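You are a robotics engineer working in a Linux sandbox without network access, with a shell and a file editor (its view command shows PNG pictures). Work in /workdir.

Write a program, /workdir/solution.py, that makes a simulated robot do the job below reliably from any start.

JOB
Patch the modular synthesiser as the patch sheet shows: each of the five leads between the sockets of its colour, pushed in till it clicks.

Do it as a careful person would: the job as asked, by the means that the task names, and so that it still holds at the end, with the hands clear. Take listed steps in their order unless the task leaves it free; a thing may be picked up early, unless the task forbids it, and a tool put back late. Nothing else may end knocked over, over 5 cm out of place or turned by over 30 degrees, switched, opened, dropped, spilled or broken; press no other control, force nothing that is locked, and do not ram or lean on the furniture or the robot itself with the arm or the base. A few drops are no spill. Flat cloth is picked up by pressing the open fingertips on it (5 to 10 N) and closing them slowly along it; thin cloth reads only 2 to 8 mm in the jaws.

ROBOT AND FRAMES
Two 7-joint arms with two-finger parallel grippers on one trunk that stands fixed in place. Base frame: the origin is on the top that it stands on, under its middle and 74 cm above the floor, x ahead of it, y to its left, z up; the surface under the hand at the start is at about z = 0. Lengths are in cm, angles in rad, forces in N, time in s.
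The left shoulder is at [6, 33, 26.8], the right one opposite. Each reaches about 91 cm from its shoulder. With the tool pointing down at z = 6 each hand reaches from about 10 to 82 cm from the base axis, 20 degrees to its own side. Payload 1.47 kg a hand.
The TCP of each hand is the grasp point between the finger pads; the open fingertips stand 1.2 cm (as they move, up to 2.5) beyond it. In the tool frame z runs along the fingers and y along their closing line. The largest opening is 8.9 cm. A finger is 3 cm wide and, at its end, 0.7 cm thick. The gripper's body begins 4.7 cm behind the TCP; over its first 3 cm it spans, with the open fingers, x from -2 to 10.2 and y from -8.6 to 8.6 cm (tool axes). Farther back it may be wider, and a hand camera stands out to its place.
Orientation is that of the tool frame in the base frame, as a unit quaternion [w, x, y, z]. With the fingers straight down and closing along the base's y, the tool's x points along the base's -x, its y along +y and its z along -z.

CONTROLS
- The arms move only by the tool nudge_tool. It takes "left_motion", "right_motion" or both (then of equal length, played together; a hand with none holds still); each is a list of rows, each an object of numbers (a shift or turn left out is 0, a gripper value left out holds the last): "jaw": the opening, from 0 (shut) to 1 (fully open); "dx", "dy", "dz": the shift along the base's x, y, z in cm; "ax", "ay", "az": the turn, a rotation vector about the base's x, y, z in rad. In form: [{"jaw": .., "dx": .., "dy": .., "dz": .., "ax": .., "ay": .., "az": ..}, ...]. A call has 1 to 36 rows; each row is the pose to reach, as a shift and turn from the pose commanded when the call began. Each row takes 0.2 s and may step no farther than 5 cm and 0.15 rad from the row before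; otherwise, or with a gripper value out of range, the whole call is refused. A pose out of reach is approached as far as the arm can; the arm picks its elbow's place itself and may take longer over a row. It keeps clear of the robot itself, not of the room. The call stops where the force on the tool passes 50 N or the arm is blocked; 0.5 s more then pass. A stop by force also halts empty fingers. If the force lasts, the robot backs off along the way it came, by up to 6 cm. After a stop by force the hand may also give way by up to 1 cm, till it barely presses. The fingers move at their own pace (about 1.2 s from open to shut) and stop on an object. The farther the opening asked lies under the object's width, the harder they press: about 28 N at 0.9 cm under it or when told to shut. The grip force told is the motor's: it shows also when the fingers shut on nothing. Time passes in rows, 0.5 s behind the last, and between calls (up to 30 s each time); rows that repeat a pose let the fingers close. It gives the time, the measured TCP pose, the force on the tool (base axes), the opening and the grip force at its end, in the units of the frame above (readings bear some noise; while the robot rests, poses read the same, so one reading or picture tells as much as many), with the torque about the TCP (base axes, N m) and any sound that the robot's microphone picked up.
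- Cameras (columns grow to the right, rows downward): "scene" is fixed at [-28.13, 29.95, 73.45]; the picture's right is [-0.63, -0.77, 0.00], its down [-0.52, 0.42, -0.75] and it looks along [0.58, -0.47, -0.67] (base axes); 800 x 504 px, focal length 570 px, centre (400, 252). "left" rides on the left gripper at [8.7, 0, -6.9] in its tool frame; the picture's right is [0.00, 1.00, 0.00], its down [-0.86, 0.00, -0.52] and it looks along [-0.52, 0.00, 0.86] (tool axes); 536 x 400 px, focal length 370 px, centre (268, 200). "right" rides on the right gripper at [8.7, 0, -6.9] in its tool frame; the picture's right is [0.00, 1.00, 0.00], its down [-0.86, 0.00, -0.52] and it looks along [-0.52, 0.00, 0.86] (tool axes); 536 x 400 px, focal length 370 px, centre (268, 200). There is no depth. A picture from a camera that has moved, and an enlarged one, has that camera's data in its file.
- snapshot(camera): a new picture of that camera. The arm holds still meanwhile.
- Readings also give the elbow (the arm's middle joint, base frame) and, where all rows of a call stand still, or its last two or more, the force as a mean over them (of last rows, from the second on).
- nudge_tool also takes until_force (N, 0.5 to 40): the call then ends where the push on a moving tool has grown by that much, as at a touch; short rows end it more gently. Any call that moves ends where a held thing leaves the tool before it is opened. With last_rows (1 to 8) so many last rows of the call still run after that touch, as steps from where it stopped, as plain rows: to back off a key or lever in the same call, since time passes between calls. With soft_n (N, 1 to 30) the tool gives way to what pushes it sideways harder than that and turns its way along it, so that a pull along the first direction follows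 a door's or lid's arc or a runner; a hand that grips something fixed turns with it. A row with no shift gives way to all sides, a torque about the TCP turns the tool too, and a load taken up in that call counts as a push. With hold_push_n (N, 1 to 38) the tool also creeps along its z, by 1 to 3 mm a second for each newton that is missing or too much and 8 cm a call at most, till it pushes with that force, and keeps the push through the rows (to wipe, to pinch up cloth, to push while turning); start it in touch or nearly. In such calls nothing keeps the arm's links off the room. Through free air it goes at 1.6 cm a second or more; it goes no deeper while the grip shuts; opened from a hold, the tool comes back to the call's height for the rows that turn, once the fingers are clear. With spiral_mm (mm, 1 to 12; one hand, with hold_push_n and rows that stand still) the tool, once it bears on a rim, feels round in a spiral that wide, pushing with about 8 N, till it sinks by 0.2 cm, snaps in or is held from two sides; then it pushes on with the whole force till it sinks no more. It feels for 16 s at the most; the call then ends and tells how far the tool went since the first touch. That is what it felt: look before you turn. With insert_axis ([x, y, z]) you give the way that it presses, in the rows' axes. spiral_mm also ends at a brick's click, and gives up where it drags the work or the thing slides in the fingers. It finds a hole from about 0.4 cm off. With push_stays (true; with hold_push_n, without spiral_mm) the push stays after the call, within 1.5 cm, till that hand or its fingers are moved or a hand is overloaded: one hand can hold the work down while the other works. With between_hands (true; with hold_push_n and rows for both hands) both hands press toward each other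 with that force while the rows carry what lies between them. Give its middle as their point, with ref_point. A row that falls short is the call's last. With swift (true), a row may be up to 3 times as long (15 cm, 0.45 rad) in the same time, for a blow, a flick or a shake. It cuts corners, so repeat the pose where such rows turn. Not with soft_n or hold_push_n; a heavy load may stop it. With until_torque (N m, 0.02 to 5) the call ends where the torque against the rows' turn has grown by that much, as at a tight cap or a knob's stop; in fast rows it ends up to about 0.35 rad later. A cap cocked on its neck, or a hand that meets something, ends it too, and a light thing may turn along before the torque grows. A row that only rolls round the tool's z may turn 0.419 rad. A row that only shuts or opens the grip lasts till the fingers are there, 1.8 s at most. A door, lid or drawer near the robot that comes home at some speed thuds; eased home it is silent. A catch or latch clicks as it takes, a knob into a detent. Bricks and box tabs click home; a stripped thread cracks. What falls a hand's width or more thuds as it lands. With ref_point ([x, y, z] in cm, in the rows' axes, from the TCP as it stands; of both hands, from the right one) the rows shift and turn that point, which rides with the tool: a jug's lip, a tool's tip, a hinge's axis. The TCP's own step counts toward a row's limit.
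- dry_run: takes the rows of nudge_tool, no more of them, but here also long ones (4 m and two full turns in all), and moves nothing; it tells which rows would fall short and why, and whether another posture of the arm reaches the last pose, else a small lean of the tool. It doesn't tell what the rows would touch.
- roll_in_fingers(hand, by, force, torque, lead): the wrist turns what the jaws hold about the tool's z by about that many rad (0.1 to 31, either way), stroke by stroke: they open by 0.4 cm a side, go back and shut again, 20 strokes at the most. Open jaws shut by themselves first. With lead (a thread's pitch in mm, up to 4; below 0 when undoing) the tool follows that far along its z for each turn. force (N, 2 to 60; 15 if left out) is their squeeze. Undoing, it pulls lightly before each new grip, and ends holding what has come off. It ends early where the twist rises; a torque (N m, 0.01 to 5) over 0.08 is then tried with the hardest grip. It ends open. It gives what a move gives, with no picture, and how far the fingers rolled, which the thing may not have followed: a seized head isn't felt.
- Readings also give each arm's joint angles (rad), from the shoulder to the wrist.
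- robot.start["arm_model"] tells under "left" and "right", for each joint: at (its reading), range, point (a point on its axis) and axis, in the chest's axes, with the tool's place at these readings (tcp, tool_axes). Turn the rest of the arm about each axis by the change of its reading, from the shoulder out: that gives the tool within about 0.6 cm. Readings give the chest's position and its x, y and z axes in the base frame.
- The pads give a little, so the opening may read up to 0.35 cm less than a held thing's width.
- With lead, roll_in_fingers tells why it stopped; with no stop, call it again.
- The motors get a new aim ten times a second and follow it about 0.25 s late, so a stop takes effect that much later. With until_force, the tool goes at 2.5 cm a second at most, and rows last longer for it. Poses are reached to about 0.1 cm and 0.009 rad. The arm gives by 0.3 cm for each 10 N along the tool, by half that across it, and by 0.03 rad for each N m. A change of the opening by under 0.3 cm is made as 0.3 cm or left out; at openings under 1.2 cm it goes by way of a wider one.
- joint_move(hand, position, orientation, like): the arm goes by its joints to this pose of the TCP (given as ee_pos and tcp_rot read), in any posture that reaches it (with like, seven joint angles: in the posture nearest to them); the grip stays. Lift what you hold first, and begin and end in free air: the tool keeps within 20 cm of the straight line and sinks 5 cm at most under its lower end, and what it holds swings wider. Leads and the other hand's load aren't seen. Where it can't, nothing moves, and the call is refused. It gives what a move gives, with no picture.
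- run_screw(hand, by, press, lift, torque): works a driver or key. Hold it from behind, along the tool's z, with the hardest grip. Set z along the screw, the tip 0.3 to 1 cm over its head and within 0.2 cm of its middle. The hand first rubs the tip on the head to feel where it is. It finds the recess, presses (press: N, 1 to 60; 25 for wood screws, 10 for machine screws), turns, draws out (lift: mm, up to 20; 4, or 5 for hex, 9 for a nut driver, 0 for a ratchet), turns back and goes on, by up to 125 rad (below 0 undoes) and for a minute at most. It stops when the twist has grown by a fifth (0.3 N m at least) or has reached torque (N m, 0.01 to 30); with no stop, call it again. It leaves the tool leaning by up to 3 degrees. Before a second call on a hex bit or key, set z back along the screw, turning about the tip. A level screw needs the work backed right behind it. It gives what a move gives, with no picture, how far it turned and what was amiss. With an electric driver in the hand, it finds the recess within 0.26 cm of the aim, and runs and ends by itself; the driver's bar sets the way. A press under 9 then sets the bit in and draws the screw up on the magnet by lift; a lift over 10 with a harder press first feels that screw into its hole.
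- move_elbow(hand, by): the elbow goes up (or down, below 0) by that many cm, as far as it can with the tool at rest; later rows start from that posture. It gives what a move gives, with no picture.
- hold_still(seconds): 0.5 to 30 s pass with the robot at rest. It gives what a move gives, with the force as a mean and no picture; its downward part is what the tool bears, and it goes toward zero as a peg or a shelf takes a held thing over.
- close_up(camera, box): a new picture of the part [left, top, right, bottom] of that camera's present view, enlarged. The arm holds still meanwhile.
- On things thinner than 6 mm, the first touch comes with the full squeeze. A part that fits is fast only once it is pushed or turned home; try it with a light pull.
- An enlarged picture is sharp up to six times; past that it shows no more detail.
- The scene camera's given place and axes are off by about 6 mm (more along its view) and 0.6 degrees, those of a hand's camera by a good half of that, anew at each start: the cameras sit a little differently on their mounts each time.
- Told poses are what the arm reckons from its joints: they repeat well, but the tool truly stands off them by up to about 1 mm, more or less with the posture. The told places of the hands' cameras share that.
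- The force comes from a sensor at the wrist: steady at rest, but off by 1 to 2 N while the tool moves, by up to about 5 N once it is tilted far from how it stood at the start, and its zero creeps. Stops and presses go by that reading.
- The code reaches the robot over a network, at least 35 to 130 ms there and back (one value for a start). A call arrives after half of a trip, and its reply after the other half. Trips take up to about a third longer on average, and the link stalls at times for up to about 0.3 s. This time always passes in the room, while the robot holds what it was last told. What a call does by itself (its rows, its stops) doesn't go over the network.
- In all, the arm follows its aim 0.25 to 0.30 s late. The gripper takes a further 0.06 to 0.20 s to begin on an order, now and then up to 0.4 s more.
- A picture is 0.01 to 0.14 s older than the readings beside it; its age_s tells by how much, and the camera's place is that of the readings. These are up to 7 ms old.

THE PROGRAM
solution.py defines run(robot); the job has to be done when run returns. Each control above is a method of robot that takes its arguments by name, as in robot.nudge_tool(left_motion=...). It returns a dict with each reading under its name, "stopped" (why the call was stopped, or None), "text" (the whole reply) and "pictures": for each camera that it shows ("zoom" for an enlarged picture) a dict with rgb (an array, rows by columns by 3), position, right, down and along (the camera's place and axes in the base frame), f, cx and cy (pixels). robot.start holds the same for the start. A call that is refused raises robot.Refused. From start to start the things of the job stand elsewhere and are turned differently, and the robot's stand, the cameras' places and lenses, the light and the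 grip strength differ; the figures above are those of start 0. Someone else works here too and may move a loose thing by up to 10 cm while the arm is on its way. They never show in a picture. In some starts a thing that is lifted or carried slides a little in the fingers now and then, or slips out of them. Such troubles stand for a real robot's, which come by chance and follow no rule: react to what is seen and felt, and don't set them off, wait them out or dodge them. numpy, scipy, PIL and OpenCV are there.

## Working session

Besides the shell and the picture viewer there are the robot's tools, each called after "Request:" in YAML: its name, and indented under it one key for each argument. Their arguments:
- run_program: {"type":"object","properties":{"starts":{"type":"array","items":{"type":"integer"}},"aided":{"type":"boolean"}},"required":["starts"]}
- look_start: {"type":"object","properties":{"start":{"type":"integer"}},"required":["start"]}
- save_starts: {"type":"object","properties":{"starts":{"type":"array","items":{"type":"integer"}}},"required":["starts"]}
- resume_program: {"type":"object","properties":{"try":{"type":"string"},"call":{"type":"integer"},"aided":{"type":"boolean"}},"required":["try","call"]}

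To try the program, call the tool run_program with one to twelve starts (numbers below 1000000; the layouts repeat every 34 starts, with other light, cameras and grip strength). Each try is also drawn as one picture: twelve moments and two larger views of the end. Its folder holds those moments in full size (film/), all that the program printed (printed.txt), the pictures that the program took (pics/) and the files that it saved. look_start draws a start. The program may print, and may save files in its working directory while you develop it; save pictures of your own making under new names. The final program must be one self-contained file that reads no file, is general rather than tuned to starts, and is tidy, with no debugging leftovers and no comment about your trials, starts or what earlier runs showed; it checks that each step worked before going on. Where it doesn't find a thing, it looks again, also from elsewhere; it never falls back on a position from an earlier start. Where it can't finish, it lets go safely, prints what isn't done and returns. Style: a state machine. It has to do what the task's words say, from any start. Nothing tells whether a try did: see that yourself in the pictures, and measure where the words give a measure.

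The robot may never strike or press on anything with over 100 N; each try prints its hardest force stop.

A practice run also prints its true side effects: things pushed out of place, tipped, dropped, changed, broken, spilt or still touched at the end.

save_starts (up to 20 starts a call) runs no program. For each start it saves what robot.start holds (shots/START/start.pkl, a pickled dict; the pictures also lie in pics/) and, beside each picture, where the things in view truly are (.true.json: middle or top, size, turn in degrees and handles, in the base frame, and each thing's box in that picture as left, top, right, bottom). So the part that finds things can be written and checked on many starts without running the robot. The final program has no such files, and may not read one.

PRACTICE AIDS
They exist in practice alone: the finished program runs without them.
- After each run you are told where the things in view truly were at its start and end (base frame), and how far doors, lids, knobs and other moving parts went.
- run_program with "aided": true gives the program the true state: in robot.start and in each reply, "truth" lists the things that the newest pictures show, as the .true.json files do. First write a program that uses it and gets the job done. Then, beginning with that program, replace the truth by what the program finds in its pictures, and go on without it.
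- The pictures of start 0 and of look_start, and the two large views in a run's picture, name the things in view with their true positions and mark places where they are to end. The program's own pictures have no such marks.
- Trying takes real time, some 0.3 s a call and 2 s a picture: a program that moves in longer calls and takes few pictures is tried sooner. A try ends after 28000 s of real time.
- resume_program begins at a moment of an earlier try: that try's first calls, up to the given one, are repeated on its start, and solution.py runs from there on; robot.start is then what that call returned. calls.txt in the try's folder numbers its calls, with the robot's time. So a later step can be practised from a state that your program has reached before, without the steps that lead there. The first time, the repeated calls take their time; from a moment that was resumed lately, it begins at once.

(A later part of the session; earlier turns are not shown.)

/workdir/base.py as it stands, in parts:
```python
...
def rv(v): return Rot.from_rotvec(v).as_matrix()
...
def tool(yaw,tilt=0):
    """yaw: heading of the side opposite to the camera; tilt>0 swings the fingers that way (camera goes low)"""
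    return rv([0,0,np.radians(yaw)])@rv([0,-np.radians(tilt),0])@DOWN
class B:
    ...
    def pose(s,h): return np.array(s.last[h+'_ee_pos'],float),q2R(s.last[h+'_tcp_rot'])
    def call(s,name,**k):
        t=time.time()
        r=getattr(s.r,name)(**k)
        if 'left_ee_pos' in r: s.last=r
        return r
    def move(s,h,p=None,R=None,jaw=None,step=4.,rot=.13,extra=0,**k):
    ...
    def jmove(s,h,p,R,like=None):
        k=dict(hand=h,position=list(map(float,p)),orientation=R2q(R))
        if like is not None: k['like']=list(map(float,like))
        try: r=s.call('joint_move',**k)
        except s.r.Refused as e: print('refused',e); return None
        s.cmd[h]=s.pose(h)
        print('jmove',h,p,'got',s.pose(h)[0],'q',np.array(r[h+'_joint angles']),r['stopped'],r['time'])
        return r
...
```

View /workdir/tmp/m.png

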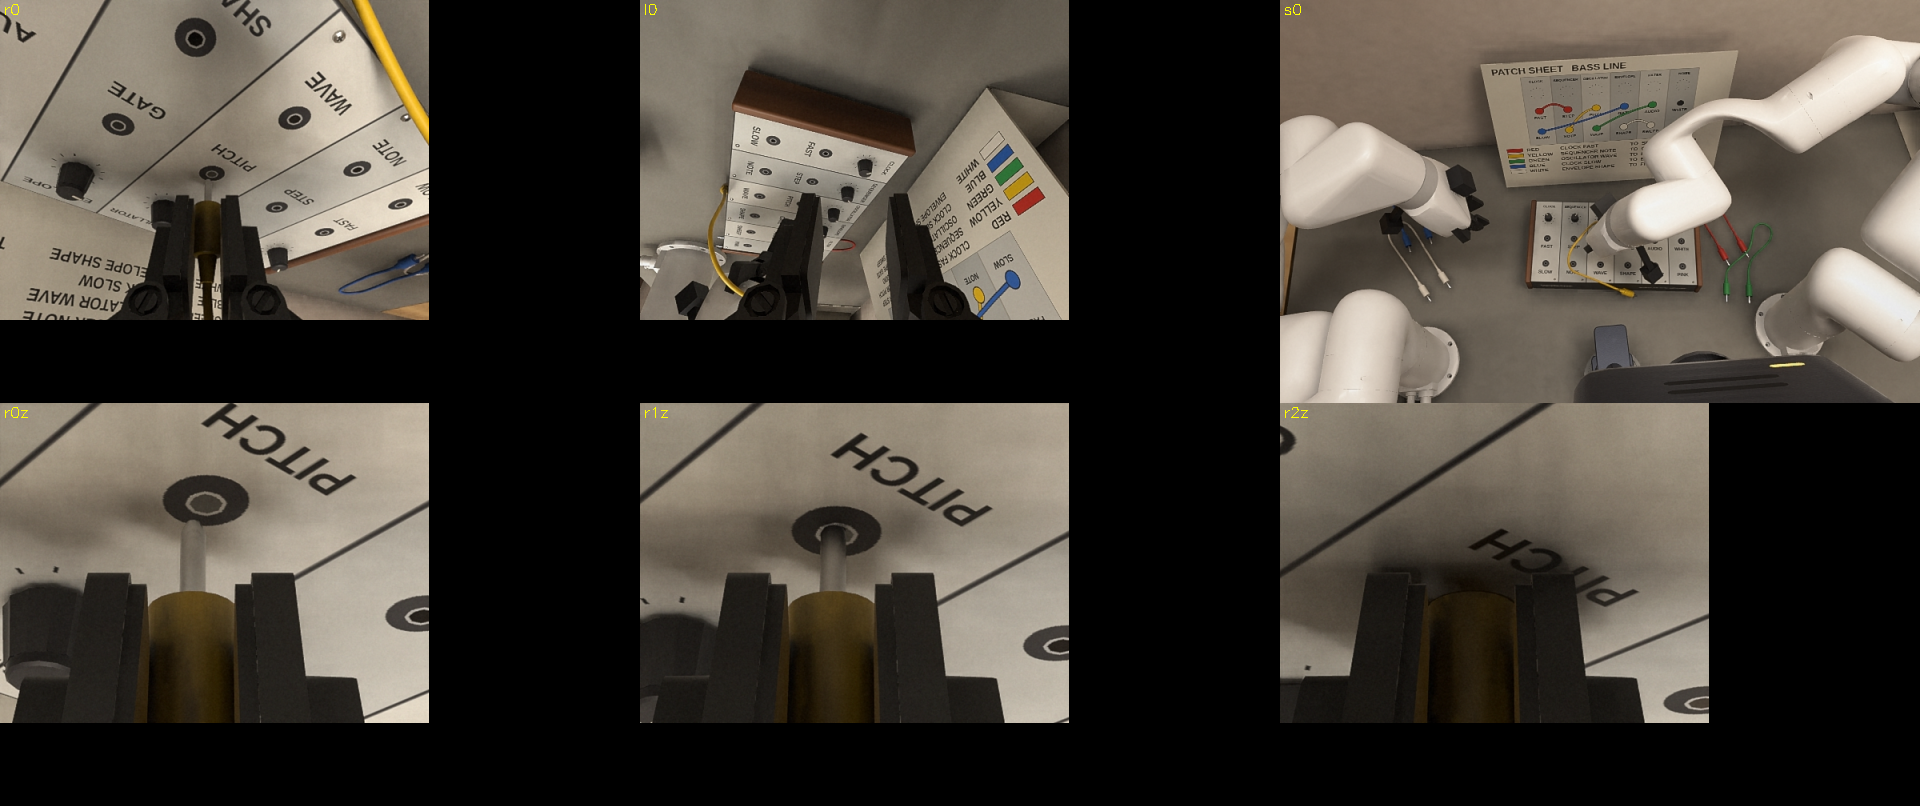

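```bash
cd /workdir; cat > e5.py <<'E'
def plugs(r,c): return [t for t in r.get('truth',[]) if t['name']==c+' mini plug']
def show(b,c='yellow'):
    r=b.call('snapshot',camera='right'); p,R=b.pose('right')
    for t in plugs(r,c):
        if np.linalg.norm(t['centre']-p)<5: print('    plug',t['centre'],t['yaw'],t['tilt'],'in hand',R.T@(t['centre']-p))
def extra(r): print([l[:70] for l in r['text'].split('\n') if not l.startswith(('left_','right_','chest','time')) and 'allow a turn' not in l], r['right_ee_pos'], r['right_wrist_force'], r['time'])
def nudge(b,rows,**k):
    r=b.call('nudge_tool',right_motion=rows,**k); extra(r); return r
def run(robot):
    b=B(robot); t=time.time()
    p0,R0=b.pose('right')
    for i in range(7): nudge(b,[dict(dz=.12)])
    nudge(b,[dict(dz=.5),dict(dz=1.),dict(dz=1.2)]); show(b)
    for i in range(6): nudge(b,[dict(dz=-.25)])
    for i in range(9): nudge(b,[dict(dz=-.12)])
    show(b)
    b.cmd['right']=b.pose('right')
    tipw=np.array([24.6,-.3,3.4]); tip=R0.T@(tipw-p0)
    for ax,deg in ((1,7),(1,-7),(0,6),(1,-12)):
        b.move('right',p0+[0,0,2.2],R0,step=.5)
        R=rv(R0[:,1]*np.radians(deg) if ax else np.cross(R0[:,1],[0,0,1])*np.radians(deg))@R0
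        b.move('right',tipw+[0,0,1.8]-R@tip,R); print('test',ax,deg); show(b)
        r=nudge(b,[{}]*5,hold_push_n=20,spiral_mm=5,insert_axis=[0,0,-1]); show(b); b.cmd['right']=b.pose('right')
        b.move('right',p0,R0); show(b)
    print(time.time()-t)
E
cat base.py e5.py > solution.py
```

```text
(no output)
```

Request:
resume_program:
  try: "runs/007_start5"
  call: 47
  aided: true

```text
start 5: the program ran to its end; ended at 139 s after 53 calls; force stops 0; side effects: mini yellow b is still touched; picture: runs/008_start5/film.png
truly, at the start (base frame, cm): red mini lead middle [30.1, -22.8, 0.3]; red mini plug middle [20.7, -23.7, 0.6], turned -72.0 degrees; red mini plug middle [22.0, -27.7, 0.6], turned -72.0 degrees; yellow mini lead middle [36.2, 23.4, 0.3]; yellow mini plug middle [26.7, 23.4, 0.6], turned -77.0 degrees; yellow mini plug middle [27.6, 19.3, 0.6], turned -77.0 degrees; green mini lead middle [21.2, -29.3, 0.5]; green mini plug middle [13.9, -22.9, 0.6], turned -100.0 degrees; green mini plug middle [13.2, -27.1, 0.6], turned -100.0 degrees; blue mini lead middle [38.5, 38.0, 0.3]; blue mini plug middle [29.1, 36.9, 0.6], turned -70.0 degrees; blue mini plug middle [30.4, 32.9, 0.6], turned -70.0 degrees; white mini lead middle [27.8, 36.3, 0.3]; white mini plug middle [18.8, 33.2, 0.6], turned -58.0 degrees; white mini plug middle [21.1, 29.6, 0.6], turned -58.0 degrees; patch sheet middle [44.0, -3.7, 14.7], turned -91.0 degrees
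truly, at the end (base frame, cm): red mini lead middle [30.1, -22.8, 0.3]; red mini plug middle [20.7, -23.7, 0.6], turned -72.0 degrees; red mini plug middle [22.0, -27.7, 0.6], turned -72.0 degrees; yellow mini lead middle [19.2, 2.4, 10.2]; yellow mini plug middle [14.8, -4.4, 1.4], turned -27.0 degrees; yellow mini plug middle [24.6, -0.3, 6.1], turned 58.0 degrees; green mini lead middle [21.2, -29.3, 0.5]; green mini plug middle [13.9, -22.9, 0.6], turned -100.0 degrees; green mini plug middle [13.2, -27.1, 0.6], turned -100.0 degrees; blue mini lead middle [38.5, 38.0, 0.3]; blue mini plug middle [29.1, 36.9, 0.6], turned -70.0 degrees; blue mini plug middle [30.4, 32.9, 0.6], turned -70.0 degrees; white mini lead middle [27.8, 36.3, 0.3]; white mini plug middle [18.8, 33.2, 0.6], turned -58.0 degrees; white mini plug middle [21.1, 29.6, 0.6], turned -58.0 degrees; oscillator knob middle [28.6, -0.8, 5.5], turned to 150.0 degrees (shut 0.0, open 300.0)
truly, parts that move: envelope knob turns from 0 (shut) to 300 (open) degrees: 70 at the start, 70 to 70 on the way, 70 at the end; clock knob turns from 0 (shut) to 300 (open) degrees: 110 at the start, 110 to 110 on the way, 110 at the end; noise knob turns from 0 (shut) to 300 (open) degrees: 0 at the start, 0 to 0 on the way, 0 at the end; oscillator knob turns from 0 (shut) to 300 (open) degrees: 150 at the start, 150 to 150 on the way, 150 at the end
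.06 2.21]
move right [23.96 -0.87  7.73] got [23.99 -0.85  8.16] q [ 2.37 -0.77 -1.36  2.76 -1.58  0.84 -1.52] F [-0.5, -6.4, 12.9] w 1.15 None []
    plug [24.6, -0.3, 6.1] 59.0 1 in hand [0.1  0.06 2.21]
move right [23.96 -0.87  9.93] got [23.97 -0.85  9.93] q [ 2.31 -0.81 -1.27  2.77 -1.51  0.88 -1.58] F [0.2, 0.0, 0.2] w 1.15 None []
move right [23.54 -1.17  9.39] got [23.58 -1.18  9.34] q [ 2.29 -0.77 -1.25  2.83 -1.71  0.86 -1.39] F [0.5, -0.1, -0.3] w 1.15 None []
test 1 -7
    plug [24.4, -0.4, 7.5] 59.0 6 in hand [-0.01  0.13  2.16]
['the right tool went since the first touch: [-0.1, 0.14, -0.38]', 'stopped in row 5 (right hand): it sank and bears again, or is held fro'] [23.49, -1.0, 8.23] [0.6, -0.2, 1.0] 98.7
    plug [24.4, -0.3, 6.4] 60.0 6 in hand [0.02 0.1  2.16]
move right [23.96 -0.87  7.73] got [24.01 -0.83  8.17] q [ 2.34 -0.7  -1.34  2.77 -1.58  0.78 -1.5 ] F [0.8, -4.6, 12.3] w 1.15 None []
    plug [24.7, -0.3, 6.2] 59.0 2 in hand [0.05 0.01 2.15]
move right [23.96 -0.87  9.93] got [23.94 -0.86  9.89] q [ 2.29 -0.75 -1.25  2.77 -1.51  0.83 -1.57] F [0.1, -0.2, -0.2] w 1.15 None []
move right [24.23 -1.24  9.5 ] got [24.23 -1.28  9.53] q [ 2.21 -0.81 -1.31  2.8  -1.59  0.74 -1.58] F [0.2, -0.3, 0.0] w 1.15 None []
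test 0 6
    plug [24.7, -0.5, 7.6] 59.0 7 in hand [0.05 0.12 2.13]
['the right tool went since the first touch: [-0.37, 0.08, -0.55]', 'stopped in row 5 (right hand): it sank and bears again, or is held fro'] [23.92, -1.09, 8.05] [0.5, 0.0, 1.5] 116.7
    plug [24.6, -0.4, 6.2] 59.0 3 in hand [0.04 0.05 2.09]
move right [23.96 -0.87  7.73] got [23.98 -0.84  8.14] q [ 2.33 -0.67 -1.33  2.77 -1.58  0.74 -1.5 ] F [0.9, -2.6, 10.5] w 1.15 None []
    plug [24.7, -0.3, 6.1] 59.0 2 in hand [ 0.06 -0.01  2.23]
move right [23.96 -0.87  9.93] got [23.93 -0.88  9.95] q [ 2.26 -0.71 -1.23  2.77 -1.49  0.79 -1.57] F [-0.1, -0.5, 0.0] w 1.15 None []
move right [23.24 -1.38  9.26] got [23.19 -1.4   9.27] q [ 2.23 -0.67 -1.18  2.88 -1.83  0.81 -1.23] F [0.5, -0.2, -0.1] w 1.15 None []
test 1 -12
    plug [24.2, -0.6, 7.5] 59.0 10 in hand [0.02 0.04 2.19]
['the right tool went since the first touch: [-0.15, 0.06, -0.12]'] [23.16, -1.25, 8.37] [-0.3, -5.2, 4.5] 137.8
    plug [24.2, -0.5, 6.7] 58.0 13 in hand [-0.04  0.03  2.1 ]
move right [23.96 -0.87  7.73] got [23.92 -0.83  8.05] q [ 2.29 -0.56 -1.3   2.77 -1.51  0.65 -1.51] F [-1.0, -9.1, 12.1] w 1.15 None []
    plug [24.6, -0.3, 6.1] 58.0 1 in hand [0.03 0.02 2.13]
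203.44983553886414
```

```bash
cd /workdir/runs; cd $(ls -d 0* | tail -1); pwd; grep -v '^left_\|^right_\|^chest' printed.txt | sed 's/q \[[^]]*\]//' | cut -c1-260
```

```text
/workdir/runs/008_start5
[] [23.96, -0.88, 7.73] [0.5, 0.8, -2.9] 54.6
[] [23.97, -0.87, 7.73] [0.3, 1.3, -6.5] 55.4
[] [23.96, -0.87, 7.86] [-0.3, 0.7, -7.2] 56.1
[] [23.98, -0.87, 8.04] [-0.7, 0.5, -7.0] 56.9
[] [23.98, -0.88, 8.36] [-1.3, -2.1, -0.9] 57.7
[] [23.97, -0.87, 8.43] [-0.4, -0.6, -1.7] 58.4
[] [23.96, -0.9, 8.5] [-0.3, 0.0, -2.3] 59.2
['heard: pop'] [23.99, -0.83, 9.82] [0.3, -0.3, 0.0] 60.4
    plug [24.6, -0.3, 7.8] 59.0 1 in hand [0.1  0.04 2.17]
[] [24.01, -0.82, 9.57] [0.2, -0.1, 0.0] 61.2
[] [23.96, -0.86, 9.31] [0.5, -0.4, 0.0] 62.0
[] [23.94, -0.85, 9.04] [0.4, 0.0, 0.1] 62.7
[] [23.95, -0.87, 8.9] [0.4, -1.8, 2.4] 63.5
[] [23.96, -0.87, 8.69] [0.0, -1.7, 4.8] 64.3
[] [23.97, -0.88, 8.41] [0.2, -0.9, 3.5] 65.0
[] [23.97, -0.89, 8.34] [-0.1, -2.1, 5.8] 65.8
[] [23.97, -0.88, 8.29] [-0.2, -2.9, 7.7] 66.6
[] [23.96, -0.86, 8.24] [-0.5, -4.2, 10.2] 67.3
[] [23.96, -0.86, 8.21] [-0.5, -4.6, 11.3] 68.1
[] [23.95, -0.9, 8.17] [-0.7, -5.5, 13.3] 68.9
['heard: snap'] [23.95, -0.88, 7.77] [0.8, -3.0, 7.2] 69.7
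[] [23.95, -0.88, 7.75] [0.4, -3.9, 9.0] 70.4
[] [23.95, -0.87, 7.75] [0.1, -5.2, 12.3] 71.2
[] [23.95, -0.87, 7.74] [0.0, -6.3, 15.1] 72.0
    plug [24.6, -0.3, 5.7] 59.0 0 in hand [0.06 0.07 2.21]
move right [23.96 -0.87  9.93] got [23.96 -0.89  9.35]  F [0.0, -0.2, -0.2] w 1.15 None []
time: 73.6
right joints allow a turn about the tool's z of: [4.712, -1.396]
heard: pop
move right [24.39 -0.56  9.6 ] got [24.39 -0.59  9.6 ]  F [0.0, -0.3, 0.0] w 1.15 None []
test 1 7
    plug [24.9, -0.1, 7.5] 59.0 7 in hand [-0.05  0.08  2.21]
['the right tool went since the first touch: [-0.06, -0.28, -0.42]', 'stopped in row 5 (right hand): it sank and bears again, or is held fro'] [24.35, -0.83, 8.5] [0.1, -0.4, 0.8] 83.3
    plug [24.8, -0.3, 6.4] 59.0 6 in hand [0.05 0.06 2.21]
move right [23.96 -0.87  7.73] got [23.99 -0.85  8.16]  F [-0.5, -6.4, 12.9] w 1.15 None []
    plug [24.6, -0.3, 6.1] 59.0 1 in hand [0.1  0.06 2.21]
move right [23.96 -0.87  9.93] got [23.97 -0.85  9.93]  F [0.2, 0.0, 0.2] w 1.15 None []
move right [23.54 -1.17  9.39] got [23.58 -1.18  9.34]  F [0.5, -0.1, -0.3] w 1.15 None []
test 1 -7
    plug [24.4, -0.4, 7.5] 59.0 6 in hand [-0.01  0.13  2.16]
['the right tool went since the first touch: [-0.1, 0.14, -0.38]', 'stopped in row 5 (right hand): it sank and bears again, or is held fro'] [23.49, -1.0, 8.23] [0.6, -0.2, 1.0] 98.7
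    plug [24.4, -0.3, 6.4] 60.0 6 in hand [0.02 0.1  2.16]
move right [23.96 -0.87  7.73] got [24.01 -0.83  8.17]  F [0.8, -4.6, 12.3] w 1.15 None []
    plug [24.7, -0.3, 6.2] 59.0 2 in hand [0.05 0.01 2.15]
move right [23.96 -0.87  9.93] got [23.94 -0.86  9.89]  F [0.1, -0.2, -0.2] w 1.15 None []
move right [24.23 -1.24  9.5 ] got [24.23 -1.28  9.53]  F [0.2, -0.3, 0.0] w 1.15 None []
test 0 6
    plug [24.7, -0.5, 7.6] 59.0 7 in hand [0.05 0.12 2.13]
['the right tool went since the first touch: [-0.37, 0.08, -0.55]', 'stopped in row 5 (right hand): it sank and bears again, or is held fro'] [23.92, -1.09, 8.05] [0.5, 0.0, 1.5] 116.7
    plug [24.6, -0.4, 6.2] 59.0 3 in hand [0.04 0.05 2.09]
move right [23.96 -0.87  7.73] got [23.98 -0.84  8.14]  F [0.9, -2.6, 10.5] w 1.15 None []
    plug [24.7, -0.3, 6.1] 59.0 2 in hand [ 0.06 -0.01  2.23]
move right [23.96 -0.87  9.93] got [23.93 -0.88  9.95]  F [-0.1, -0.5, 0.0] w 1.15 None []
move right [23.24 -1.38  9.26] got [23.19 -1.4   9.27]  F [0.5, -0.2, -0.1] w 1.15 None []
test 1 -12
    plug [24.2, -0.6, 7.5] 59.0 10 in hand [0.02 0.04 2.19]
['the right tool went since the first touch: [-0.15, 0.06, -0.12]'] [23.16, -1.25, 8.37] [-0.3, -5.2, 4.5] 137.8
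    plug [24.2, -0.5, 6.7] 58.0 13 in hand [-0.04  0.03  2.1 ]
move right [23.96 -0.87  7.73] got [23.92 -0.83  8.05]  F [-1.0, -9.1, 12.1] w 1.15 None []
    plug [24.6, -0.3, 6.1] 58.0 1 in hand [0.03 0.02 2.13]
203.44983553886414
```

```bash
cd /workdir; cat > e6.py <<'E'
import io,contextlib
def run(robot):
    out=[]
    with contextlib.redirect_stdout(io.StringIO()): go(robot,out)
    open('log.txt','w').write('\n'.join(out))
def go(robot,out):
    b=B(robot); t0=time.time()
    P=[t for t in robot.start['truth'] if 'plug' in t['name']]
    def cost(t):
        x,y,_=t['centre']; d=np.hypot(x-6,abs(y)-33); return max(0,23-d)+max(0,x-31)+(0 if t['name'][0] in 'wg' else 2)+max(0,abs(y)-50)
    t=min(P,key=cost); h='left' if t['centre'][1]>0 else 'right'; name=t['name']; sg=1 if h=='left' else -1
    for k in('left','right'): b.move(k,b.cmd[k][0]+[-5,0,6])
    yaw=t['yaw']+90; c=np.array(t['centre'])
    R=tool(yaw)
    if b.jmove(h,np.r_[c[:2],30],R) is None: out.append('refused'); return
    b.move(h,np.r_[c[:2],10],jaw=.25)
    def find(near):
        r=b.call('snapshot',camera=h); L=[t for t in r['truth'] if t['name']==name]
        return min(L,key=lambda t:np.linalg.norm(t['centre']-near)) if L else None
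    t2=find(c); out.append(f'{name} {t["centre"]} -> {t2 and t2["centre"]}')
    c=np.array(t2['centre']); yaw=t2['yaw']+90; R=tool(yaw); u=R@[1,0,0]
    pin=int(c[0]*10)%2
    g=c+u*(2.7 if pin else -.2)
    b.move(h,np.r_[g[:2],5],R); b.move(h,np.r_[g[:2],2.7]); b.move(h,jaw=0,extra=4)
    out.append(f'pin {pin} width {b.last[h+"_grip_width"]} force {b.last[h+"_grip_force"]}')
    def rep(r):
        p,R=b.pose(h); rr=b.call('snapshot',camera=h); L=[t for t in rr['truth'] if t['name']==name]
        t=min(L,key=lambda t:np.linalg.norm(t['centre']-p)) if L else None
        out.append(f'{r["time"]} w {r[h+"_grip_width"]} {t and (R.T@(t["centre"]-p),t["tilt"])} {r["stopped"]} {[l for l in r["text"].split(chr(10)) if "heard" in l]}')
    rep(b.last)
    rep(b.move(h,np.r_[g[:2],42]))
    for i in range(4):
        rep(b.move(h,[27,sg*22,45],tool(0)))
        rep(b.move(h,[30,sg*40,38],tool(sg*15),step=1.5))
    out.append(str(time.time()-t0))
E
cat base.py e6.py > solution.py
```

```text
(no output)
```

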